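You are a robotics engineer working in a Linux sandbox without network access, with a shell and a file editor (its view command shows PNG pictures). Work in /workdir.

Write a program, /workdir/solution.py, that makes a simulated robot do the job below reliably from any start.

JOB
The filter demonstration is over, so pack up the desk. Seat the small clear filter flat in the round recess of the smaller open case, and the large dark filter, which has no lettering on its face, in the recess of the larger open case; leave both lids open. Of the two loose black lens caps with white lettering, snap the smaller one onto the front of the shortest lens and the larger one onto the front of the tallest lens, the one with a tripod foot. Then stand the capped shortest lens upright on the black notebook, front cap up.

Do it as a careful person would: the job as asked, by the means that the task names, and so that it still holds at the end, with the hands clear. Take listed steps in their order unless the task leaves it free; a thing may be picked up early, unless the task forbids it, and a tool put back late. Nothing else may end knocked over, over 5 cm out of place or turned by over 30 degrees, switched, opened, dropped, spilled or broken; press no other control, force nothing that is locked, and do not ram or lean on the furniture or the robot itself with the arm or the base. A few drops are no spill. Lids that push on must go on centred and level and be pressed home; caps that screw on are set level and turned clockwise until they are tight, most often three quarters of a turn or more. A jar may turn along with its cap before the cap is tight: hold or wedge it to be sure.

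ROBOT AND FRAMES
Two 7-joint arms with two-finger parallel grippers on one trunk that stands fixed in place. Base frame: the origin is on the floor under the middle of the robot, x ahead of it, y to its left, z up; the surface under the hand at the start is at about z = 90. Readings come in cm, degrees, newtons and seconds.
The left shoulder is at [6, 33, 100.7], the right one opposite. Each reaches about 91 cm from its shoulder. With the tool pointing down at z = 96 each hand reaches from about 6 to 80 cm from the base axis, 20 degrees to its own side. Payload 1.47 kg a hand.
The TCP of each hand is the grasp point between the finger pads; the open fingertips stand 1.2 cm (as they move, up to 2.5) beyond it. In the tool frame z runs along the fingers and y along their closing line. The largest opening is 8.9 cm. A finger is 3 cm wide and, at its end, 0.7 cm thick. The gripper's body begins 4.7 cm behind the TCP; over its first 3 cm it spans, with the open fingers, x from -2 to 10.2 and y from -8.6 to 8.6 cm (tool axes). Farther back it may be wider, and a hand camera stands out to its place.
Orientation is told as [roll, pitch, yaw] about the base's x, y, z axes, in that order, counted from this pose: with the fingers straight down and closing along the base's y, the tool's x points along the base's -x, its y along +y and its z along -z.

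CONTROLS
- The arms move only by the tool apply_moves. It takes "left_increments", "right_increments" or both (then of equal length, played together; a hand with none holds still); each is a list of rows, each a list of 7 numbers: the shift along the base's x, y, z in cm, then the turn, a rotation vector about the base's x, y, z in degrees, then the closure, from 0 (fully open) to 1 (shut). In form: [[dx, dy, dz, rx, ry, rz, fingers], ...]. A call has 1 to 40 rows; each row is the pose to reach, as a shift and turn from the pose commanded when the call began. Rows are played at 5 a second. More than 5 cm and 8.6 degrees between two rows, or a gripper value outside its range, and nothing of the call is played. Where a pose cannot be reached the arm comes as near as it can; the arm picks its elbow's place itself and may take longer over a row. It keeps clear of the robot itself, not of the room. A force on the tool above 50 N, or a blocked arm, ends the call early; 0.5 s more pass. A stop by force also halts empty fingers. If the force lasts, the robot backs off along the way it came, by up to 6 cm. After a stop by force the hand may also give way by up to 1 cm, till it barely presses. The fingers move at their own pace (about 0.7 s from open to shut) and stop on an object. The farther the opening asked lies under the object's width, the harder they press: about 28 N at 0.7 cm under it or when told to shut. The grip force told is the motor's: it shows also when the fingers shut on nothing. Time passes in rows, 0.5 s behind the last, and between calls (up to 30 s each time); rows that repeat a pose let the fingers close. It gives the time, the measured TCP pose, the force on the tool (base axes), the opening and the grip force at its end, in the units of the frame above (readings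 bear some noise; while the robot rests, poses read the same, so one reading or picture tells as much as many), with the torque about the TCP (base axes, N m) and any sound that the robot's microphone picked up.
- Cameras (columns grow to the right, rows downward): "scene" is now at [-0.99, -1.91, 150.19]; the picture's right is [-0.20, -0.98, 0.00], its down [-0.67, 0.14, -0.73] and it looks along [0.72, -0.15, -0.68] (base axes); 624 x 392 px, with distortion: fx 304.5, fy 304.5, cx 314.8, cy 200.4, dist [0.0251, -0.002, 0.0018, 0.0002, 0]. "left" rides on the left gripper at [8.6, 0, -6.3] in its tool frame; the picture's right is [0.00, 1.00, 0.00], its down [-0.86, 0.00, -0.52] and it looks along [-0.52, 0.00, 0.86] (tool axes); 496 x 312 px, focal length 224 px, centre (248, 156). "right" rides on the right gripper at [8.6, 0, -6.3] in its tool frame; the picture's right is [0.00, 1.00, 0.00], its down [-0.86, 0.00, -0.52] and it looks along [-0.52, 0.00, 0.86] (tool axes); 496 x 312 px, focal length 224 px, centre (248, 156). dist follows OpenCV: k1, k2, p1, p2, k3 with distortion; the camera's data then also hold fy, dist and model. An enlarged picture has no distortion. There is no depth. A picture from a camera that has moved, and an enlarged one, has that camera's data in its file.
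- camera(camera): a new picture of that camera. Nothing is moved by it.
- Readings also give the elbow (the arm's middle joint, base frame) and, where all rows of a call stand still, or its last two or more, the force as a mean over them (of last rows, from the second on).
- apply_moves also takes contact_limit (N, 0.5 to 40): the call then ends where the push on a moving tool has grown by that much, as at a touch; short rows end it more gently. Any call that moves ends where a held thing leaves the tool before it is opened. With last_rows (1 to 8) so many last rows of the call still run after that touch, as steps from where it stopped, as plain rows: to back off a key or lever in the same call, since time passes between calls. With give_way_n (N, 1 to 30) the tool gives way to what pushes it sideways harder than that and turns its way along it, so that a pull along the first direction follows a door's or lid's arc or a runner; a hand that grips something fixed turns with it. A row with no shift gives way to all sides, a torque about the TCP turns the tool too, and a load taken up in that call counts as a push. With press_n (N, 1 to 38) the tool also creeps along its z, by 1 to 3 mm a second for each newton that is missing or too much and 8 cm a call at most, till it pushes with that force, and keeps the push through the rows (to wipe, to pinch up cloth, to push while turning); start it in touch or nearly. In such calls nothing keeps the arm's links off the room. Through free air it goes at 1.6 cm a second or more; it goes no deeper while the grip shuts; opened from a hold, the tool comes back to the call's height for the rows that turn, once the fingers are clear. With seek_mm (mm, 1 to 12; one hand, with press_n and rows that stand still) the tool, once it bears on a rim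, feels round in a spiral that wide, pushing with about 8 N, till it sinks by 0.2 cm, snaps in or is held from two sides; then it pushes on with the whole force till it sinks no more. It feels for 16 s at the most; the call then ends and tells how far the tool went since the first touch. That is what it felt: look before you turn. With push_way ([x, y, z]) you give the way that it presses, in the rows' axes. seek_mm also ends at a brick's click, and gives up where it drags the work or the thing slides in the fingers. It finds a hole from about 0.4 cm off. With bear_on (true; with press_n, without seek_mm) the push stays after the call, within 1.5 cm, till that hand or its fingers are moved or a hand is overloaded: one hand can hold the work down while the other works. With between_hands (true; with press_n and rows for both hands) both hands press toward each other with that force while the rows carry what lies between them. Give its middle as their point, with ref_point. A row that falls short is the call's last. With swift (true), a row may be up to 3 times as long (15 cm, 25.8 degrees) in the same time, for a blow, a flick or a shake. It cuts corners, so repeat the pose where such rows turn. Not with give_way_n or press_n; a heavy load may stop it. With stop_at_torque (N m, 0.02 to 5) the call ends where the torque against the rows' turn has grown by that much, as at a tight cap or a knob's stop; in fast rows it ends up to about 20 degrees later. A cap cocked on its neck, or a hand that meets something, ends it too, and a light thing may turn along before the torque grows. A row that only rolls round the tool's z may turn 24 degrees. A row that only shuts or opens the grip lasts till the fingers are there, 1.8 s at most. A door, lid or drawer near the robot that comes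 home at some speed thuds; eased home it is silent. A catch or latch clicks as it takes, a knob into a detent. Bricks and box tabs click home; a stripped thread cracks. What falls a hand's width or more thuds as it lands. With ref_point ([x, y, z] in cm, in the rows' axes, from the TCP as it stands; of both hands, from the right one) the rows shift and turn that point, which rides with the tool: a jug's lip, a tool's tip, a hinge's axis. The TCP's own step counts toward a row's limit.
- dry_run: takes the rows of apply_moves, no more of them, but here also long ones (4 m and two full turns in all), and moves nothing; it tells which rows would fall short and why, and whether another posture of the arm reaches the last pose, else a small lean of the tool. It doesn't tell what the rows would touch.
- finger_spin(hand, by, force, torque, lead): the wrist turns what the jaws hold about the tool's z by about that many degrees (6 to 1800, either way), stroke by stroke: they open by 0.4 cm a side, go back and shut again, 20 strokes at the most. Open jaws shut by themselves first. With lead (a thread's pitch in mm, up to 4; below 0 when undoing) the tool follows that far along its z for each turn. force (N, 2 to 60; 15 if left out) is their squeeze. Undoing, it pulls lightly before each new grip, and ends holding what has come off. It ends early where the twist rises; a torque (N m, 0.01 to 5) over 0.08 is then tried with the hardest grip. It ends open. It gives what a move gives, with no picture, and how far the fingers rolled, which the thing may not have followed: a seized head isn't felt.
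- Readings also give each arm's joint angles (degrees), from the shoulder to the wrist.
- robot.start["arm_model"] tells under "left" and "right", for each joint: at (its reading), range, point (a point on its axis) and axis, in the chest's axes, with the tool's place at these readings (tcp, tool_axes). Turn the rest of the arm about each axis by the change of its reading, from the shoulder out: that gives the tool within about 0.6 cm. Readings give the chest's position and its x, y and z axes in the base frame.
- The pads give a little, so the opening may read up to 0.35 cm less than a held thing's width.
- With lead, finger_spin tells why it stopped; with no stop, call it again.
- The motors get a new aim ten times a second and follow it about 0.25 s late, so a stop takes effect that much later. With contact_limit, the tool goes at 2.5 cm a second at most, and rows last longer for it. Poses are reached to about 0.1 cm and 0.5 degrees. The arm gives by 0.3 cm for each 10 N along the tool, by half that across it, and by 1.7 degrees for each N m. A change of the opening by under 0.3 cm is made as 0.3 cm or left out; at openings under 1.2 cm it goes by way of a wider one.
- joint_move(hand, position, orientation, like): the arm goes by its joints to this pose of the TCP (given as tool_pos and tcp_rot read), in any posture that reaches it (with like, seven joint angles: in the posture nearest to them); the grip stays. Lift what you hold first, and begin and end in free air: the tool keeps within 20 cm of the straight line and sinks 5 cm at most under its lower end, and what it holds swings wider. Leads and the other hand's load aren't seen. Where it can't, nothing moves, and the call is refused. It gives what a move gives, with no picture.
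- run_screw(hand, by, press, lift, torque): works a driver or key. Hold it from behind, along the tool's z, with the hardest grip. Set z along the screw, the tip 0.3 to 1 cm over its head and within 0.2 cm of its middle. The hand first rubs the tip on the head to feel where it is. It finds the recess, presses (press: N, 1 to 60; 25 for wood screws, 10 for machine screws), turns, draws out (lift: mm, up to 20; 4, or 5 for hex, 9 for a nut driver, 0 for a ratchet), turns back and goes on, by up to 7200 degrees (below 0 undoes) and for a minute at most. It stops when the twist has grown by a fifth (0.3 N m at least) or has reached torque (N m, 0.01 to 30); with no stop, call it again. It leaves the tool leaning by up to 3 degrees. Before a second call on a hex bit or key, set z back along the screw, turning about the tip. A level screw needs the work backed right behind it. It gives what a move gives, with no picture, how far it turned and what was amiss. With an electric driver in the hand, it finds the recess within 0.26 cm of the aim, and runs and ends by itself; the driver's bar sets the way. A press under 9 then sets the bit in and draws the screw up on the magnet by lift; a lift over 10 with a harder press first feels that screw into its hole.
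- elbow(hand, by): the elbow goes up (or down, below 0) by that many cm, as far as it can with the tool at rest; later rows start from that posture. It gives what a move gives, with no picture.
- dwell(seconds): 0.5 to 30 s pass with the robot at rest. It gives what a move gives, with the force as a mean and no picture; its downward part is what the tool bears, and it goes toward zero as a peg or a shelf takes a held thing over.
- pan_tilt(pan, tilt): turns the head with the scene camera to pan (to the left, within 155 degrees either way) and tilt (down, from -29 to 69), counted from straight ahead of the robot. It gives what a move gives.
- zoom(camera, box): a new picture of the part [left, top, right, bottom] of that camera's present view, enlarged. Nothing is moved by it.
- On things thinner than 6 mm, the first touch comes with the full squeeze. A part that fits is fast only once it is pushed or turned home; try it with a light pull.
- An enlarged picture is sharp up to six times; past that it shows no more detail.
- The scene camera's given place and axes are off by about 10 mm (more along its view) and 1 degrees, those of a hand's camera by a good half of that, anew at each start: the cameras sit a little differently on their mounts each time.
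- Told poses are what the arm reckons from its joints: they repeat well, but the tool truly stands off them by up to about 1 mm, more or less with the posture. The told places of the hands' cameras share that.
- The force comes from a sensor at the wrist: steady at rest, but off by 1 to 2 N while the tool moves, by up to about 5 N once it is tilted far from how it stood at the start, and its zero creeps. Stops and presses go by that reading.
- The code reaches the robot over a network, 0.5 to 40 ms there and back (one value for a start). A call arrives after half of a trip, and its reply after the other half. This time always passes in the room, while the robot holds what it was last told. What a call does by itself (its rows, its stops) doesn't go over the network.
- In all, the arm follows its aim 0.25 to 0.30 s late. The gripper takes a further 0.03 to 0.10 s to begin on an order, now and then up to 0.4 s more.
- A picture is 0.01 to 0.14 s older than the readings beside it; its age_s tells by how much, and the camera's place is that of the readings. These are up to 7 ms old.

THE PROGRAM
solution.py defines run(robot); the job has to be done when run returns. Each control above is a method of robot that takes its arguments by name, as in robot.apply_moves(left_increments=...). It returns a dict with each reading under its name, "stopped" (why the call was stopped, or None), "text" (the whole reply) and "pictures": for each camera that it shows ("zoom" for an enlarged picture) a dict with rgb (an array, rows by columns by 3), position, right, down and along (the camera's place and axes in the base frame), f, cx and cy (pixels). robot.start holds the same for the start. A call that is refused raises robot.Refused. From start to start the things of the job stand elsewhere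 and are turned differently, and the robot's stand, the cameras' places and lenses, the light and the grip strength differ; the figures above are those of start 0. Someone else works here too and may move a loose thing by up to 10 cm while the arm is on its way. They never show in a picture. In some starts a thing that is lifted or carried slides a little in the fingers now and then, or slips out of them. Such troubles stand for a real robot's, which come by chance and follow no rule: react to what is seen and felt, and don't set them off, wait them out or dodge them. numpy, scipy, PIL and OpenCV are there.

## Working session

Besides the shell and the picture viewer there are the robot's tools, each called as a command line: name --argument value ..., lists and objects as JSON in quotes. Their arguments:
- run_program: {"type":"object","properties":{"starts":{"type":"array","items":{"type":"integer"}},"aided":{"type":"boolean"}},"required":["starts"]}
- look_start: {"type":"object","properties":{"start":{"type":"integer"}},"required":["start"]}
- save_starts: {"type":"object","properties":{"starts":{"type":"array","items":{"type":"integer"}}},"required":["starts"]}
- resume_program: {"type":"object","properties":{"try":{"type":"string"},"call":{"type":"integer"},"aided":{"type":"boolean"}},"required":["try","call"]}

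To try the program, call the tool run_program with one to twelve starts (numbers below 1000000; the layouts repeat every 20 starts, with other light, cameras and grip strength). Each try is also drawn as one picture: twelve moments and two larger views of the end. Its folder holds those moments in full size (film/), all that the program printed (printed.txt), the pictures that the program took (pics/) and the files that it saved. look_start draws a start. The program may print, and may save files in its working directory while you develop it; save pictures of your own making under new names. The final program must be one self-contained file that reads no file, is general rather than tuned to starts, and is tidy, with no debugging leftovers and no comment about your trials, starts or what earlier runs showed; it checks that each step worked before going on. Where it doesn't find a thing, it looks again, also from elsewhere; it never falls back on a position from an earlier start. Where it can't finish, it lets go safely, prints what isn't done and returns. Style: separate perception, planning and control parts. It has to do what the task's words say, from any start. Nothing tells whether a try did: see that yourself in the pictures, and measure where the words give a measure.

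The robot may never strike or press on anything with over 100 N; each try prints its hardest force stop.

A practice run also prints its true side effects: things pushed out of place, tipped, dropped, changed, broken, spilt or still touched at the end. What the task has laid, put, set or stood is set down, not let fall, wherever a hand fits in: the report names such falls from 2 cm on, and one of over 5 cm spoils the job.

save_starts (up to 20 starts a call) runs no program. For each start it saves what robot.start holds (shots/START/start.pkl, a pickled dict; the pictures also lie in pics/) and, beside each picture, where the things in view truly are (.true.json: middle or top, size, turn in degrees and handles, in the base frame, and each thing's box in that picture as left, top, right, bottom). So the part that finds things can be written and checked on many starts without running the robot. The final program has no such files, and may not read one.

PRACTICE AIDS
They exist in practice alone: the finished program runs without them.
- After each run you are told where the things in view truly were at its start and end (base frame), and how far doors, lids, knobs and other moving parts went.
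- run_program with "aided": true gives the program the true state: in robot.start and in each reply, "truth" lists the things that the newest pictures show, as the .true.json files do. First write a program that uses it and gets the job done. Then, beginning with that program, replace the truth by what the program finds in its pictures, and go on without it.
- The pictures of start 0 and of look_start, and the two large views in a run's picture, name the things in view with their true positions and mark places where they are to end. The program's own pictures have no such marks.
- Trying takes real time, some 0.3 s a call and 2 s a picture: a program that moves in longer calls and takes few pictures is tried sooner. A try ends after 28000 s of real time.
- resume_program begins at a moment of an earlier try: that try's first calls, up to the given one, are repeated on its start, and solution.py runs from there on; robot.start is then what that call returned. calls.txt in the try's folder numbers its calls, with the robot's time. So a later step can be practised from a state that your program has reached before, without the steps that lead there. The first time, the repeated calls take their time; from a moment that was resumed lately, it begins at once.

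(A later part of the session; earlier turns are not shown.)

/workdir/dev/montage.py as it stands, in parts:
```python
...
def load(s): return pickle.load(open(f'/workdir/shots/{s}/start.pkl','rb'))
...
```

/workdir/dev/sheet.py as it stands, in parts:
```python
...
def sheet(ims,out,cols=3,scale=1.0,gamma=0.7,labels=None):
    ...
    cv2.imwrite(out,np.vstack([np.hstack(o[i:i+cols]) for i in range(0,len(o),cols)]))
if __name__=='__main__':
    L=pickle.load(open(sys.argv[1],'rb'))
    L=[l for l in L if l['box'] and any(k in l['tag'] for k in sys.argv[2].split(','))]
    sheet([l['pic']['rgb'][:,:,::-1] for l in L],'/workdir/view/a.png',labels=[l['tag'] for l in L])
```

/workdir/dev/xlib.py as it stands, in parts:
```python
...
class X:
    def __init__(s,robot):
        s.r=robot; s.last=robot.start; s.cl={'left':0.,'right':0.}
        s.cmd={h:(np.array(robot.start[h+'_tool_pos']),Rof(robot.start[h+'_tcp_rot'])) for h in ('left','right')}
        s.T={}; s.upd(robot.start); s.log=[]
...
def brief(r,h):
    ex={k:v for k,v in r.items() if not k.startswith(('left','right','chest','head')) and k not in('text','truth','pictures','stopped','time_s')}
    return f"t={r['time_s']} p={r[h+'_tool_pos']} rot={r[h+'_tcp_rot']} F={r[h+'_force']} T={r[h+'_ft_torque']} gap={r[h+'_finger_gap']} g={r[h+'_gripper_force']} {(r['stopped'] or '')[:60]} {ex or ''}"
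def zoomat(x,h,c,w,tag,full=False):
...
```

```bash
cd /workdir; mkdir -p src; cat > src/a_head.py <<'EOF'
"""Pack up the desk after a filter demonstration.

Seats both filters in their open cases, snaps both front caps on and stands the capped short
lens on the notebook.  Lengths are in cm, angles in degrees, forces in N, all in the base frame.

Parts: geometry, perception (pictures -> poses), planning (poses -> clear paths),
control (paths -> robot calls) and the job, which checks each step before it takes the next.
"""
from dataclasses import dataclass, field, replace

import cv2
import numpy as np
from scipy.ndimage import gaussian_filter1d, maximum_filter
from scipy.optimize import least_squares
from scipy.spatial.transform import Rotation

# ======================================================================================
# Geometry
# ======================================================================================

UP = np.array([0.0, 0.0, 1.0])
TOOL_DOWN = np.diag([-1.0, 1.0, -1.0])
FULL_GAP = 8.9


def norm(v):
    return float(np.linalg.norm(v))


def unit(v):
    return np.asarray(v, float) / norm(v)


def heading(degrees):
    return np.array([np.cos(np.radians(degrees)), np.sin(np.radians(degrees)), 0.0])


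def bearing(v):
    return float(np.degrees(np.arctan2(v[1], v[0])))


def wrapped(degrees, period=360.0):
    return (degrees + period / 2) % period - period / 2


def flat(v):
    return np.array([v[0], v[1], 0.0])


def skew(v):
    return np.array([[0, -v[2], v[1]], [v[2], 0, -v[0]], [-v[1], v[0], 0]])


def about(axis, degrees):
    k, a = skew(axis), np.radians(degrees)
    return np.eye(3) + np.sin(a) * k + (1 - np.cos(a)) * k @ k


def leaning(up):
    """The shortest turn that takes the vertical to the direction up."""
    k = skew([-up[1], up[0], 0.0])
    return np.eye(3) + k + k @ k / (1 + up[2])


def tilt_of(up):
    return float(np.degrees(np.arccos(np.clip(up[2], -1, 1))))


def tip_reach(gap):
    """How far the fingertips stand beyond the TCP; their linkage swings on 5.5 cm arms."""
    return float(np.sqrt(5.5 ** 2 - (gap / 2 - 0.9) ** 2) - 2.97)


@dataclass(frozen=True)
class Pose:
    """A tool pose.  The yaw is not wrapped, so it also tells the way round; up is minus the tool's z."""
    at: np.ndarray
    yaw: float
    up: np.ndarray = field(default_factory=UP.copy)

    @property
    def axes(self):
        return leaning(self.up) @ about(UP, self.yaw) @ TOOL_DOWN

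    def raised(self, height):
        return replace(self, at=self.at + height * self.up)

    def shifted(self, by):
        return replace(self, at=self.at + by)

    def at_height(self, z):
        return replace(self, at=np.array([self.at[0], self.at[1], z]))

    def towards(self, other, share):
        return Pose(self.at + share * (other.at - self.at), self.yaw + share * (other.yaw - self.yaw),
                    unit(self.up + share * (other.up - self.up)))


def between(start, waypoints, step=4.0, turn=7.5):
    """Evenly spaced poses from start (left out) through the waypoints."""
    poses = []
    for goal in waypoints:
        swing = abs(goal.yaw - start.yaw) + np.degrees(norm(goal.up - start.up))
        count = int(np.ceil(max(norm(goal.at - start.at) / step, swing / turn, 1e-6)))
        poses += [start.towards(goal, k / count) for k in range(1, count + 1)]
        start = goal
    return poses

EOF
cat > src/c_plan.py <<'EOF'
# ======================================================================================
# Planning
# ======================================================================================

@dataclass(frozen=True)
class Obstacle:
    """An upright prism over a rectangle with rounded corners (a cylinder where half is zero)."""
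    at: np.ndarray
    top: float
    radius: float = 0.0
    half: tuple = (0.0, 0.0)
    yaw: float = 0.0

    def plan_distance(self, points):
        local = (points[..., :2] - self.at[:2]) @ about(UP, self.yaw)[:2, :2]
        beyond = np.abs(local) - self.half
        return np.linalg.norm(np.maximum(beyond, 0), axis=-1) + np.minimum(beyond.max(-1), 0) - self.radius

    def distance(self, points):
        side, above = self.plan_distance(points), points[..., 2] - self.top
        return np.hypot(np.maximum(side, 0), np.maximum(above, 0)) + np.minimum(np.maximum(side, above), 0)


def clearance(balls, obstacles):
    """The least gap between balls (rows of x, y, z, radius) and obstacles."""
    return min((float((o.distance(balls[:, :3]) - balls[:, 3]).min()) for o in obstacles), default=99.0)


def finger_balls(gap):
    """The fingers and their links as balls in the tool frame."""
    tip, balls = tip_reach(gap), []
    for side in (-1, 1):
        pad = gap / 2
        for x in (-1.2, -0.4, 0.4, 1.2):
            balls.append((x, side * (pad + 0.35), tip - 0.35, 0.4))
        for x in (-0.85, 0.0, 0.85):
            balls += [(x, side * (pad + 0.7), tip - back, 0.75) for back in (1.6, 2.6, 3.6)]
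        for x in (-0.5, 0.5):
            balls += [(x, side * (pad + 1.2), tip - 4.5, 1.0), (x, side * (pad + 2.4), tip - 6.1, 1.1)]
        balls += [(0.0, side * min(7.7, pad + 3.8), tip - 7.6, 1.1), (0.0, side * 6.0, -7.7, 1.1)]
    return np.array(balls)


PALM_BALLS = np.array(
    [(x, y, -5.4, 0.9) for x in (-1.2, 0.5, 2.2) for y in (-4.3, -2.2, 0, 2.2, 4.3)]
    + [(x, y, z, 1.3) for z, xs in ((-7.5, (-1.3, 2.1)), (-10, (-1.8, 2.3)), (-12.5, (-2.2, 2.5)))
       for x in xs for y in (-3.9, -2, 0, 2, 3.9)]
    + [(-4.5, y, z, 1.3) for y in (-2, 0, 2) for z in (-9.1, -11)]
    + [(9.3, 0, -7.8, 2.2), (7.0, 0, -10.3, 0.9), (5.0, 0, -11.5, 0.9), (0, 4.6, -16.3, 1.2)]
    + [(0, 0, z, 3.9) for z in (-13, -15.5, -18, -21, -24.5)])


def hand_balls(pose, gap, extra=()):
    local = np.vstack([finger_balls(gap), PALM_BALLS, np.reshape(extra, (-1, 4))])
    return np.column_stack([pose.at + local[:, :3] @ pose.axes.T, local[:, 3]])


class Kinematics:
    """One arm's joints, and the posture that it takes by itself along a row of tool poses."""
    LEAST_ELBOW = 33.0
    JOINT_MARGIN = 4.0

    def __init__(self, model, chest, chest_axes):
        self.chest, self.chest_axes = np.array(chest, float), np.array(chest_axes, float).T
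        self.zero = np.array(model["at"], float)
        self.points = np.array(model["point"], float)
        self.axes = np.array([unit(a) for a in model["axis"]])
        self.tcp, self.tool_axes = np.array(model["tcp"], float), np.array(model["tool_axes"], float).T
        self.limits = np.array(model["range"], float) + [self.JOINT_MARGIN, -self.JOINT_MARGIN]
        self.limits[3, 0] = self.LEAST_ELBOW
        self.shoulder = self.chest + self.chest_axes @ self.points[0]
        self.sense = float(np.sign(self.axes[0, 2]))

    def forward(self, joints):
        turn, shift = self.chest_axes, self.chest
        points, axes = np.empty((7, 3)), np.empty((7, 3))
        for i in range(7):
            points[i], axes[i] = turn @ self.points[i] + shift, turn @ self.axes[i]
            turn = turn @ about(self.axes[i], joints[i] - self.zero[i])
            shift = points[i] - turn @ self.points[i]
        return points, axes, turn @ self.tcp + shift, turn @ self.tool_axes

    def solve(self, joints, pose, rounds=12):
        """The joint angles for a pose that are reached with the least change, or None."""
        joints, goal = np.array(joints, float), pose.axes
        for _ in range(rounds):
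            points, axes, tcp, tool = self.forward(joints)
            error = np.r_[(pose.at - tcp) / 30, np.cross(tool.T, goal.T).sum(0) / 2]
            if np.abs(error).max() < 1e-3:
                inside = (joints >= self.limits[:, 0]).all() and (joints <= self.limits[:, 1]).all()
                return joints if inside else None
            jacobian = np.vstack([np.cross(axes, tcp - points).T / 30, axes.T])
            change = jacobian.T @ np.linalg.solve(jacobian @ jacobian.T + 1e-4 * np.eye(6), error)
            joints += np.degrees(change) * min(1.0, 0.3 / np.abs(change).max())
        return None

    def plain_yaw(self, at):
        """The yaw at which the last joint stands in the middle of its range."""
        return bearing(at - self.shoulder) + 180.0

    def elbow_up(self, pose):
        """The posture for a pose with the arm in an upright plane, or None."""
        azimuth, spin = bearing(pose.at - self.shoulder), pose.yaw - self.plain_yaw(pose.at)
        return self.solve([self.sense * azimuth, 0, 0, 100, 0, 80, -self.sense * spin], pose, rounds=40)

    def pose_of(self, at, axes, joints):
        up = -axes[:, 2]
        yaw = bearing(leaning(up).T @ -axes[:, 0])
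        about_yaw = self.plain_yaw(at) - self.sense * joints[6]
        return Pose(np.array(at, float), about_yaw + wrapped(yaw - about_yaw), up)

    def link_balls(self, joints):
        """Wrist, forearm and upper arm as balls in the base frame."""
        points, axes, _, tool = self.forward(joints)
        elbow, wrist, flange = points[3], points[5], points[6]
        root = wrist + axes[4] * ((elbow - wrist) @ axes[4])
        neck = flange - 7.0 * tool[:, 2]
        balls = [(*(neck + s * (wrist - neck)), 4.2) for s in (0.33, 0.66)]
        for s in np.linspace(0, 1, 12):
            across = axes[5] if s < 0.5 else axes[3]
            balls += [(*(wrist + s * (root - wrist) + y * across), 4.3 + s) for y in (-3.5, 0, 3.5)]
        balls += [(*(self.shoulder + s * (elbow - self.shoulder)), 8.0) for s in (0.3, 0.65, 1.0)]
        return np.array(balls)

    def room_along(self, joints, poses, gap, obstacles, load=(), enough=-99.0):
        """The least clearance along poses and the last posture; (-99, None) where they are out of reach."""
        room = 99.0
        column = [Obstacle(self.shoulder, self.shoulder[2] + 6, 8.0)]
        for pose in poses:
            joints = self.solve(joints, pose)
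            if joints is None:
                return -99.0, None
            hand = hand_balls(pose, gap, load)
            room = min(room, clearance(np.vstack([hand, self.link_balls(joints)]), obstacles),
                       clearance(hand, column))
            if room < enough:
                return room, None
        return room, joints

EOF
cat > src/d_control.py <<'EOF'
# ======================================================================================
# Control
# ======================================================================================

class Trouble(Exception):
    """A step went wrong; the job looks again and repeats it."""


class Link:
    """The robot's calls, with the newest readings and the sounds heard since they were last asked for."""

    def __init__(self, robot):
        self.robot, self.reading, self.sounds = robot, dict(robot.start), []

    def call(self, name, **arguments):
        try:
            reply = getattr(self.robot, name)(**arguments)
        except self.robot.Refused as refusal:
            raise Trouble(f"{name} was refused: {refusal}") from None
        self.reading.update(reply)
        if reply.get("heard"):
            self.sounds.append(str(reply["heard"]))
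        return reply

    def heard(self):
        sounds, self.sounds = " ".join(self.sounds), []
        return sounds


class Arm:
    """Moves one arm.  Keeps the commanded pose (aim), since rows count from it."""
    ROWS_A_CALL = 20

    def __init__(self, link, side):
        self.link, self.side = link, side
        start = link.reading
        self.kinematics = Kinematics(start["arm_model"][side], start["chest position"], start["chest axes"])
        self.aim, self.opening = self.pose, FULL_GAP
        self.dither = np.random.default_rng(0)

    def read(self, name):
        return np.array(self.link.reading[f"{self.side}_{name}"], float)

    @property
    def joints(self):
        return self.read("joint angles")

    @property
    def gap(self):
        return float(self.read("finger_gap"))

    @property
    def pose(self):
        axes = Rotation.from_euler("xyz", self.read("tcp_rot"), degrees=True).as_matrix() @ TOOL_DOWN
        return self.kinematics.pose_of(self.read("tool_pos"), axes, self.joints)

    def play(self, poses, **options):
        """Runs through poses; tells why it stopped, or None."""
        closure = float(np.clip(1 - self.opening / FULL_GAP, 0, 1))
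        for first in range(0, len(poses), self.ROWS_A_CALL):
            part, back = poses[first:first + self.ROWS_A_CALL], self.aim.axes.T
            rows = [[*map(float, p.at - self.aim.at),
                     *map(float, Rotation.from_matrix(p.axes @ back).as_rotvec(degrees=True)), closure] for p in part]
            reply = self.link.call("apply_moves", **{f"{self.side}_increments": rows}, **options)
            self.aim, pose = part[-1], self.pose
            if reply["stopped"] or norm(pose.at - self.aim.at) > 0.2:
                self.aim = pose if norm(pose.up - self.aim.up) > 0.015 or abs(pose.yaw - self.aim.yaw) > 1 \
                    else replace(self.aim, at=pose.at)
            if reply["stopped"]:
                return reply["stopped"]
        return None

    def move(self, *waypoints, step=4.0, rest=0):
        """Goes through free air."""
        poses = between(self.aim, waypoints, step)
        stopped = self.play(poses + poses[-1:] * rest)
        if not stopped and norm(self.pose.at - poses[-1].at) > 0.2:
            stopped = self.play(between(self.aim, poses[-1:], min(step, 1.0)))
        if stopped or norm(self.pose.at - poses[-1].at) > 0.5:
            raise Trouble(f"the {self.side} arm did not arrive: {stopped or 'out of reach'}")

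    def swing(self, pose, joints):
        """Goes by the joints to a pose in a given posture."""
        angles = Rotation.from_matrix(pose.axes @ TOOL_DOWN).as_euler("xyz", degrees=True)
        try:
            self.link.call("joint_move", hand=self.side, position=[*map(float, pose.at)],
                           orientation=[*map(float, angles)], like=[*map(float, joints)])
        finally:
            self.aim = self.pose
        if norm(self.aim.at - pose.at) > 0.5:
            raise Trouble(f"the {self.side} arm did not arrive")
        self.aim = replace(pose, yaw=self.aim.yaw + wrapped(pose.yaw - self.aim.yaw))

    def set_fingers(self, opening):
        self.opening = min(opening, FULL_GAP)
        self.play([self.aim] * 2)

    def touch(self, goal, force=2.0, step=0.1):
        """Creeps to a pose; tells whether it met something on the way."""
        return bool(self.play(between(self.aim, [goal], step), contact_limit=force))

    def settle(self, goal, within=0.03, height=0.04, tries=14):
        """Brings the measured TCP close to the goal.  The joints move in small steps, so the aim is varied."""
        for attempt in range(tries):
            error = goal.at - self.pose.at
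            if norm(error[:2]) <= within * (1 + attempt / tries) and abs(error[2]) <= height * (1 + attempt / tries):
                return
            up = unit(goal.up + flat(self.dither.uniform(-0.003, 0.003, 3)))
            offset = np.clip(0.5 * (self.aim.at - goal.at + error), -0.1, 0.1)
            self.play([Pose(goal.at + offset, goal.yaw, up)])

EOF
cat > dev/build.sh <<'EOF'
#!/bin/bash
cd /workdir; python3 - <<'PY'
import glob
parts=[open(f).read().strip('\n') for f in sorted(glob.glob('src/*.py'))]
open('dev/core.py','w').write('\n\n\n'.join(parts)+'\n')
PY
EOF
chmod +x dev/build.sh; dev/build.sh
cat > dev/aid.py <<'EOF'
from core import *
import pickle
class Rec:
    """wraps the robot: keeps the truth and every picture"""
    def __init__(s,robot):
        s.r=robot; s.start=robot.start; s.Refused=robot.Refused; s.T={}; s.log=[]; s.last={}; s.tag=''; s.take(robot.start)
    def take(s,r):
        for t in r.get('truth') or []: s.T[t['name']]={**s.T.get(t['name'],{}),**t}
        s.last.update({k:v for k,v in r.items() if k not in('pictures','truth','text')})
    def __getattr__(s,n):
        def f(**kw):
            r=getattr(s.r,n)(**kw); s.take(r)
            for c,p in r['pictures'].items():
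                s.log.append(dict(tag=s.tag,cam=kw.get('camera',c),box=kw.get('box'),pic=p,read=dict(s.last),T=dict(s.T)))
            return r
        return f
    def save(s,n='log.pkl'): pickle.dump(s.log,open(n,'wb'))
    def c(s,n): t=s.T[n]; return np.array(t.get('centre',t.get('top')),float)
NAMES=dict(uv='58mm UV filter',pol='77mm polarizing filter',c58='58mm UV filter case',c77='77mm polarizing filter case',prime='standard prime lens',tele='telephoto zoom lens',cap58='standard prime front cap',cap77='telephoto zoom front cap',book='notebook')
def true_obstacles(rec):
    t=rec.c(NAMES['tele']); yaw=rec.T[NAMES['tele']]['yaw']
    return [Obstacle(t,113,4.4),Obstacle(t+5.8*heading(yaw),104.5,0.3,(2,2),yaw),Obstacle(rec.c(NAMES['prime']),97,3.8)]
def zoom_at(link,cam,pose,c,w):
    ax=pose.axes; pos=pose.at+ax@[8.6,0,-6.3]; r=ax@[0,1,0]; d=ax@[-.856,0,-.517]; a=ax@[-.517,0,.856]
    v=c-pos; z=v@a; u,vv=248+224.3*(v@r)/z,156+224.3*(v@d)/z; w=w*224.3/z; hh=w*312/496
    box=[max(0,int(u-w)),max(0,int(vv-hh)),min(496,int(u+w)),min(312,int(vv+hh))]
    return link.call('zoom',camera=cam,box=box)['pictures']['zoom']
def park(arm):
    k=arm.kinematics; s=1 if arm.side=='left' else -1
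    at=k.shoulder+heading(s*85)*30; at[2]=126
    p=Pose(at,k.plain_yaw(at))
    if arm.aim.at[2]<122:
        at=arm.aim.at; d=flat(at-k.shoulder)
        arm.move(arm.aim.at_height(max(at[2],104)), Pose(flat(k.shoulder)+unit(d)*min(norm(d),48)+UP*123,arm.aim.yaw))
    arm.swing(p,k.elbow_up(p))
def ready(arm,goal):
    k=arm.kinematics; d=flat(goal.at-k.shoulder); at=flat(k.shoulder)+unit(d)*np.clip(norm(d),25,46)+UP*123
    p=Pose(at,goal.yaw); arm.swing(p,k.elbow_up(p))
EOF
cat > solution.py <<'EOF'
import sys; sys.path.insert(0,'/workdir/dev')
from aid import *
def run(robot):
    rec=Rec(robot); link=Link(rec); A={s:Arm(link,s) for s in('left','right')}
    for a in A.values(): park(a)
    link.call('pan_tilt',pan=-5,tilt=50)
    rec.tag='scene'; link.call('camera',camera='scene'); link.call('zoom',camera='scene',box=[0,0,624,392])
    obs=true_obstacles(rec)
    def views(arm,name,z0,w,spins,hs=((8,0,0),(15,3,6),(4,0,0))):
        k=arm.kinematics; c=rec.c(NAMES[name]); c[2]=z0
        for spin in spins:
            for h,dx,dy in hs:
                p=Pose(c+UP*h,k.plain_yaw(c)+spin); p=p.shifted(p.axes@[dx,dy*np.sign(spin+.1),0])
                for path in ([p],[arm.aim.at_height(max(arm.aim.at[2],p.at[2])),p.at_height(max(arm.aim.at[2],p.at[2])),p],[arm.aim.at_height(118),p.at_height(118),p]):
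                    room,q=k.room_along(arm.joints,between(arm.aim,path,2),8.9,obs)
                    if room>1.5: break
                else: print('skip',name,spin,h,room); continue
                arm.move(*path,rest=1); rec.tag=name; zoom_at(link,arm.side,arm.pose,c,w)
    a=A['right']; ready(a,Pose(np.array([32,-29,100]),180.))
    S=(-120,0,120)
    views(a,'cap58',90.5,7.5,S); views(a,'pol',90.5,9,S[::-1]); views(a,'uv',90.5,7.5,(-60,60)); views(a,'c77',90.5,9,S[::-1]); views(a,'c58',90.5,7.5,(-60,60)); views(a,'prime',95,10,S[::-1],hs=((10,0,0),(16,3,4)))
    park(a)
    a=A['left']; ready(a,Pose(np.array([33,15,100]),150.))
    views(a,'cap77',90.5,9,(-170,-90,90,170)); views(a,'tele',111,12,S[::-1],hs=((9,0,0),(13,3,4)))
    rec.save()
EOF
```

```text
(no output)
```

run_program --starts '[0]' --aided true

```text
start 0: the program ran to its end; ended at 168 s after 131 calls; force stops 0; side effects: none; picture: runs/009_start0/film.png
truly, at the start (base frame, cm): 58mm UV filter middle [42.4, -4.5, 90.3], turned -67.0 degrees; 58mm UV filter case top [59.4, 1.5, 90.3], turned 147.0 degrees; 77mm polarizing filter middle [34.0, -13.0, 90.2], turned -90.0 degrees; 77mm polarizing filter case top [49.0, -13.0, 90.3], turned 90.0 degrees; standard prime lens middle [43.0, -26.0, 93.6], turned -90.0 degrees; telephoto zoom lens middle [47.0, 15.0, 101.5], turned -90.0 degrees; standard prime rear cap middle [43.0, -26.0, 90.7], turned -90.0 degrees; notebook middle [47.0, -43.0, 90.6], turned -90.0 degrees; telephoto lens focus ring middle [47.0, 15.0, 107.3], turned to 0.0 degrees (shut 0.0, open 110.0); telephoto lens zoom ring middle [47.0, 15.0, 102.5], turned to 0.0 degrees (shut 0.0, open 80.0); standard lens focus ring middle [43.0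, -26.0, 94.9], turned to 0.0 degrees (shut 0.0, open 110.0); tripod collar middle [47.0, 13.6, 97.2], turned to 0.0 degrees (shut 0.0, open 90.0); standard prime front cap middle [32.0, -29.0, 90.4], turned -90.0 degrees; 77mm polarizer ring middle [34.0, -13.0, 90.6], turned to -0.0 degrees (shut 0.0, open 360.0); telephoto zoom front cap middle [33.0, 15.0, 90.4], turned -90.0 degrees; telephoto zoom rear cap middle [47.0, 15.0, 90.7], turned -90.0 degrees
truly, at the end (base frame, cm): 58mm UV filter middle [42.4, -4.5, 90.3], turned -67.0 degrees; 58mm UV filter case top [59.4, 1.5, 90.3], turned 147.0 degrees; 77mm polarizing filter middle [34.0, -13.0, 90.2], turned -90.0 degrees; 77mm polarizing filter case top [49.0, -13.0, 90.3], turned 90.0 degrees; standard prime lens middle [43.0, -26.0, 93.6], turned -90.0 degrees; telephoto zoom lens middle [47.0, 15.0, 101.5], turned -90.0 degrees; standard prime rear cap middle [43.0, -26.0, 90.7], turned -90.0 degrees; notebook middle [47.0, -43.0, 90.6], turned -90.0 degrees; telephoto lens focus ring middle [47.0, 15.0, 107.3], turned to 0.0 degrees (shut 0.0, open 110.0); focus hold button middle [43.6, 12.5, 105.0], slid to -0.0 (shut 0.0, open 0.1); telephoto lens zoom ring middle [47.0, 15.0, 102.5], turned to 0.0 degrees (shut 0.0, open 80.0); tripod collar middle [47.0, 13.6, 97.2], turned to 0.0 degrees (shut 0.0, open 90.0); telephoto zoom rear cap middle [47.0, 15.0, 90.7], turned -90.0 degrees; telephoto zoom front cap middle [33.0, 15.0, 90.4], turned -90.0 degrees; 58mm UV filter case middle [59.4, 1.5, 90.4], turned 147.0 degrees; 58mm UV filter case lid middle [63.6, 8.1, 90.5], turned to 175.0 degrees (shut 0.0, open 175.0)
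truly, parts that move: telephoto lens focus ring turns from 0 (shut) to 110 (open) degrees: 0 at the start, 0 to 0 on the way, 0 at the end; telephoto lens zoom ring turns from 0 (shut) to 80 (open) degrees: 0 at the start, 0 to 0 on the way, 0 at the end; standard lens focus ring turns from 0 (shut) to 110 (open) degrees: 0 at the start, 0 to 0 on the way, 0 at the end; tripod collar turns from 0 (shut) to 90 (open) degrees: 0 at the start, 0 to 0 on the way, 0 at the end; 77mm polarizer ring turns from 0 (shut) to 360 (open) degrees: -0 at the start, -0 to -0 on the way, -0 at the end; 77mm polarizing filter case lid turns from 0 (shut) to 175 (open) degrees: 175 at the start, 175 to 175 on the way, 175 at the end; 58mm neutral density filter case lid turns from 0 (shut) to 175 (open) degrees: -0 at the start, -0 to -0 on the way, -0 at the end; 58mm UV filter case lid turns from 0 (shut) to 175 (open) degrees: 175 at the start, 175 to 175 on the way, 175 at the end
skip uv 60 15 -0.0866527236858099
skip c58 -60 15 -99.0
skip c58 60 15 -99.0
skip cap77 90 15 -2.405318529503392
```

```bash
cd /workdir; cat > src/b1_views.py <<'EOF'
# ======================================================================================
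# Perception: pictures
# ======================================================================================

class Mount:
    """How a camera truly sits against its told place: a shift (cm) and a turn (rad) in its own axes."""

    def __init__(self):
        self.error = np.zeros(6)


class View:
    """A picture without distortion, and its camera."""

    def __init__(self, picture, mount):
        self.rgb = np.asarray(picture["rgb"], np.float32)
        self.size = self.rgb.shape[1::-1]
        self.f, self.centre = float(picture["f"]), np.array([picture["cx"], picture["cy"]], float) - 0.5
        self.told_at = np.array(picture["position"], float)
        u, _, v = np.linalg.svd(np.array([picture["right"], picture["down"], picture["along"]], float).T)
        self.told_axes, self.mount = u @ v, mount
        self.covered = np.zeros(self.rgb.shape[:2], np.uint8)

    def frame(self, error=None):
        error = self.mount.error if error is None else error
        return self.told_at + self.told_axes @ error[:3], self.told_axes @ Rotation.from_rotvec(error[3:]).as_matrix()

    @property
    def at(self):
        return self.frame()[0]

    def depth(self, points):
        at, axes = self.frame()
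        return (points - at) @ axes[:, 2]

    def project(self, points):
        at, axes = self.frame()
        local = (points - at) @ axes
        return self.centre + self.f * local[..., :2] / np.maximum(local[..., 2:], 0.5)

    def rays(self, pixels, error=None):
        at, axes = self.frame(error)
        return at, np.concatenate([(pixels - self.centre) / self.f, np.ones_like(pixels[..., :1])], -1) @ axes.T

    def on_plane(self, pixels, z):
        at, rays = self.rays(np.asarray(pixels, float))
        return at + rays * ((z - at[2]) / rays[..., 2:])

    def sample(self, image, pixels, outside=np.nan):
        """Values of an image (of this picture's size) at pixels given as an array [..., n, 2]."""
        grid = np.clip(pixels, -9, 9999).reshape(-1, pixels.shape[-2], 2).astype(np.float32)
        values = [cv2.remap(image, part, None, cv2.INTER_LINEAR, borderMode=cv2.BORDER_CONSTANT,
                            borderValue=(outside,) * 4) for part in np.array_split(grid, len(grid) // 30000 + 1)]
        return np.concatenate(values).reshape(pixels.shape[:-1] + image.shape[2:])

    def hull_mask(self, point_sets):
        """The pixels that the convex hulls of some sets of points take up."""
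        mask = np.zeros(self.rgb.shape[:2], np.uint8)
        for points in point_sets:
            points = points[self.depth(points) > 0.5]
            if len(points) > 2:
                pixels = np.clip(self.project(points) * 8, -1e5, 1e5).astype(np.int32)
                cv2.fillConvexPoly(mask, cv2.convexHull(pixels), 1, shift=3)
        return mask

    def cover(self, point_sets):
        """Marks what is hidden behind the robot or another body."""
        self.covered |= self.hull_mask(point_sets)


# ======================================================================================
# Perception: fitting round bodies to their outlines
# ======================================================================================

class Shape:
    """A body of revolution, from (height, radius) pairs.  A hollow one is a light patch seen through a dark wall."""

    def __init__(self, profile, hollow=False):
        self.corners, self.hollow = np.array(profile, float), hollow
        self.profile = np.vstack([np.linspace(a, b, int(abs(b[0] - a[0]) / 0.3) + 2)
                                  for a, b in zip(self.corners, self.corners[1:])])
        self.height, self.radius = self.corners[:, 0].max(), self.corners[:, 1].max()

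    def circles(self, at, up=UP, grown=0.0):
        around = heading_ring(72) @ leaning(up).T
        return [at + z * up + (r + grown) * around for z, r in self.corners]

    def hulls(self, at, up=UP, grown=0.0):
        circles = self.circles(at, up, grown)
        return [np.vstack(pair) for pair in zip(circles, circles[1:])]

    def mask(self, view, at, up=UP):
        if self.hollow:
            return np.minimum.reduce([view.hull_mask([circle]) for circle in self.circles(at, up)])
        return view.hull_mask(self.hulls(at, up))

    def miss(self, origin, rays, at, up):
        """How far each ray passes outside the outline."""
        axes = leaning(up)
        origin, rays = (origin - at) @ axes, rays @ axes
        along = (self.profile[:, 0] - origin[2]) / rays[:, 2:]
        beyond = np.hypot(origin[0] + along * rays[:, :1], origin[1] + along * rays[:, 1:2]) - self.profile[:, 1]
        return beyond.max(1) if self.hollow else beyond.min(1)


def heading_ring(count):
    angles = np.linspace(0, 2 * np.pi, count, endpoint=False)
    return np.column_stack([np.cos(angles), np.sin(angles), np.zeros(count)])


def trace(view, shape, at, up, reach, count=160):
    """Edge pixels within reach (cm) of a body's expected outline, and the number of places that were in view."""
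    contours, _ = cv2.findContours(shape.mask(view, at, up), cv2.RETR_EXTERNAL, cv2.CHAIN_APPROX_NONE)
    line = max(contours, key=len)[:, 0].astype(float) if contours else np.empty((0, 2))
    if len(line) < 30:
        return np.empty((0, 2)), 0
    line = gaussian_filter1d(line, max(1.5, len(line) / 200), axis=0, mode="wrap")
    along = np.roll(line, -1, 0) - np.roll(line, 1, 0)
    picked = np.linspace(0, len(line), count, endpoint=False).astype(int)
    line, along = line[picked], along[picked] / np.linalg.norm(along[picked], axis=1, keepdims=True)
    lighter = along[:, ::-1] * ([1, -1] if shape.hollow else [-1, 1])

    span = max(1.5, reach * view.f / view.depth(at + shape.height * up))
    offsets = np.arange(-np.ceil(span) - 3, np.ceil(span) + 3.1, 0.5)
    pixels = line[:, None] + offsets[:, None] * lighter[:, None]
    light = np.where(view.covered > 0, np.nan, view.rgb[..., :2].mean(-1)).astype(np.float32)
    strips = np.mean([view.sample(light, pixels + side * along[:, None]) for side in (-1, 0, 1)], 0)
    seen = ~np.isnan(strips).any(1)
    if not seen.any():
        return np.empty((0, 2)), 0
    line, lighter, strips = line[seen], lighter[seen], gaussian_filter1d(strips[seen], 1.0, axis=1)

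    rows = np.arange(len(line))[:, None]
    rise = np.log((strips[:, 6:] + 12) / (strips[:, :-6] + 12))[:, 3:-3]
    best = (rise * (1 - 0.3 * (offsets[6:-6] / offsets[-7]) ** 2)).argmax(1)
    near = best[:, None] + 6 + np.arange(-4, 5)
    slope = np.maximum(np.gradient(strips, axis=1)[rows, near], 0) ** 2
    found = (slope * offsets[near]).sum(1) / (slope.sum(1) + 1e-9)
    sharp = rise[rows[:, 0], best] > 0.3
    return (line + found[:, None] * lighter)[sharp], int(seen.sum())

EOF
dev/build.sh; cat > dev/dims.py <<'EOF'
import sys; sys.path.insert(0,'/workdir/dev')
from aid import *; from sheet import sheet
L=pickle.load(open('/workdir/runs/009_start0/log.pkl','rb'))
def finger_hulls(pose,gap):
    t=tip_reach(gap); out=[]
    for s in(-1,1):
        a=np.array([(x,s*y,z) for x in(-1.75,1.75) for y in(gap/2-.2,gap/2+.95) for z in(t+.2,t-5)])
        b=np.array([(x,s*y,z) for x in(-1.75,1.75) for y in(gap/2-.2,gap/2+1.7) for z in(t-.8,t-5)])
        out+=[pose.at+a@pose.axes.T,pose.at+b@pose.axes.T]
    return out
def tool(l):
    h=l['cam']; ax=Rotation.from_euler('xyz',l['read'][h+'_tcp_rot'],degrees=True).as_matrix()@TOOL_DOWN
    up=-ax[:,2]; return Pose(np.array(l['read'][h+'_tool_pos']),bearing(leaning(up).T@-ax[:,0]),up),l['read'][h+'_finger_gap']
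M={'left':Mount(),'right':Mount()}
PROF=dict(cap58=[(0,2.8),(.28,2.8),(.28,3.0),(.68,3.0),(.78,2.92)],cap77=[(0,3.75),(.28,3.75),(.28,3.95),(.68,3.95),(.78,3.87)],
 uv=[(0,2.9),(.2,2.9),(.2,3.0),(.7,3.0)],pol=[(0,3.85),(.2,3.85),(.2,3.97),(.75,3.97)],
 c58=[(0,2.9),(.35,3.05)],c77=[(0,3.85),(.35,4.0)],
 prime=[(0,3.35),(1.4,3.35),(1.5,3.2),(2.7,3.65),(4.3,3.65),(4.3,3.7),(5.5,3.7),(5.5,3.5),(6.0,3.5),(6.0,3.2),(6.3,3.2)],
 tele=[(0,3.35),(1.4,3.35),(1.5,3.3),(3.5,3.5),(4,3.75),(6,3.8),(6.5,4.1),(10,4.2),(10,4.3),(21,4.3),(21,4.2),(22.2,4.2)])
Z=dict(c58=90.3,c77=90.3)
V={}
for l in L:
    if l['tag'] in PROF:
        v=View(l['pic'],M[l['cam']]); v.cover(finger_hulls(*tool(l))); v.cam=l['cam']; V.setdefault(l['tag'],[]).append(v)
def truth(n):
    t=L[-1]['T'][NAMES[n]]; c=np.array(t.get('centre',t.get('top'))); c[2]=Z.get(n,90); return c
if __name__=='__main__':
    P={n:truth(n) for n in V}
    for cam,names in (('right',['cap58','pol','uv','c77','c58']),('left',['cap77'])):
        grow={n:0. for n in names}
        for reach in (1.0,0.6,0.25,0.12,0.1):
            S={n:Shape([(z,r+grow[n]) for z,r in PROF[n]],n[0]=='c' and n[1]!='a') for n in names}
            E=[(n,v,trace(v,S[n],P[n],UP,reach)[0]) for n in names for v in V[n]]
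            S={n:Shape(PROF[n],n[0]=='c' and n[1]!='a') for n in names}
            def res(x,parts=False):
                r=[S[n].miss(*v.rays(e,x[:6]),x[6+4*names.index(n):][:3],UP)-x[9+4*names.index(n)] for n,v,e in E]
                if parts: return r
                return np.concatenate(r+[[(x[8]-90)*10]])
            x0=np.r_[M[cam].error,np.concatenate([[*P[n],grow[n]] for n in names])]
            x=least_squares(res,x0,loss='cauchy',f_scale=reach/6,x_scale=np.r_[1,1,1,.05,.05,.05,np.ones(len(x0)-6)]).x
            M[cam].error=x[:6]
            for i,n in enumerate(names): P[n]=x[6+4*i:9+4*i]; grow[n]=x[9+4*i]
        print(cam,x[:3].round(3),np.degrees(x[3:6]).round(3))
        for n in names: print(n,(P[n]-truth(n)).round(3),round(grow[n],3),[(len(r),round(float(np.median(np.abs(r)))*1000)) for (m,v,e),r in zip(E,res(x,True)) if m==n])
        if cam=='right':
            ims=[]
            for (n,v,e),r in list(zip(E,res(x,True)))[::3]:
                im=cv2.resize(v.rgb[:,:,::-1],None,fx=2,fy=2,interpolation=cv2.INTER_CUBIC).clip(0,255).astype(np.uint8).copy()
                for p,d in zip(e,r): cv2.circle(im,tuple(((p+.5)*2-.5).round().astype(int).tolist()),2,(0,255,0) if abs(d)<.02 else (0,0,255) if d>0 else (255,0,0),-1)
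                ims.append(im)
            sheet(ims,'/workdir/view/a.png',cols=3)
    pickle.dump({c:m.error for c,m in M.items()},open('/workdir/dev/mount0.pkl','wb'))
EOF
time python3 dev/dims.py
```

```text
right [ 0.022 -0.351  0.369] [-0.509 -0.012  0.153]
cap58 [-0.054 -0.057  0.   ] 0.003 [(160, 21), (147, 13), (160, 11), (151, 29), (151, 34), (129, 19), (143, 36), (156, 8), (154, 8)]
pol [-0.035 -0.065  0.024] -0.041 [(159, 11), (158, 13), (160, 22), (154, 29), (150, 12), (154, 21), (160, 13), (158, 19), (160, 27)]
uv [-0.034 -0.074  0.02 ] -0.015 [(149, 12), (155, 10), (140, 6), (159, 11), (158, 10)]
c77 [-0.042 -0.078  0.122] 0.144 [(160, 33), (160, 25), (160, 25), (160, 16), (160, 20), (160, 27), (160, 15), (160, 18), (160, 25)]
c58 [-0.024 -0.073  0.152] 0.136 [(160, 15), (160, 16), (160, 18), (160, 19)]
left [-0.334 -0.378 -1.075] [ 0.079  0.208 -0.328]
cap77 [ 0.035 -0.02  -0.   ] 0.007 [(159, 10), (160, 8), (160, 16), (160, 7), (160, 7), (160, 8), (160, 16), (160, 7), (160, 8), (158, 29), (160, 19)]
real	0m3.896s
user	0m6.178s
sys	0m0.367s
```

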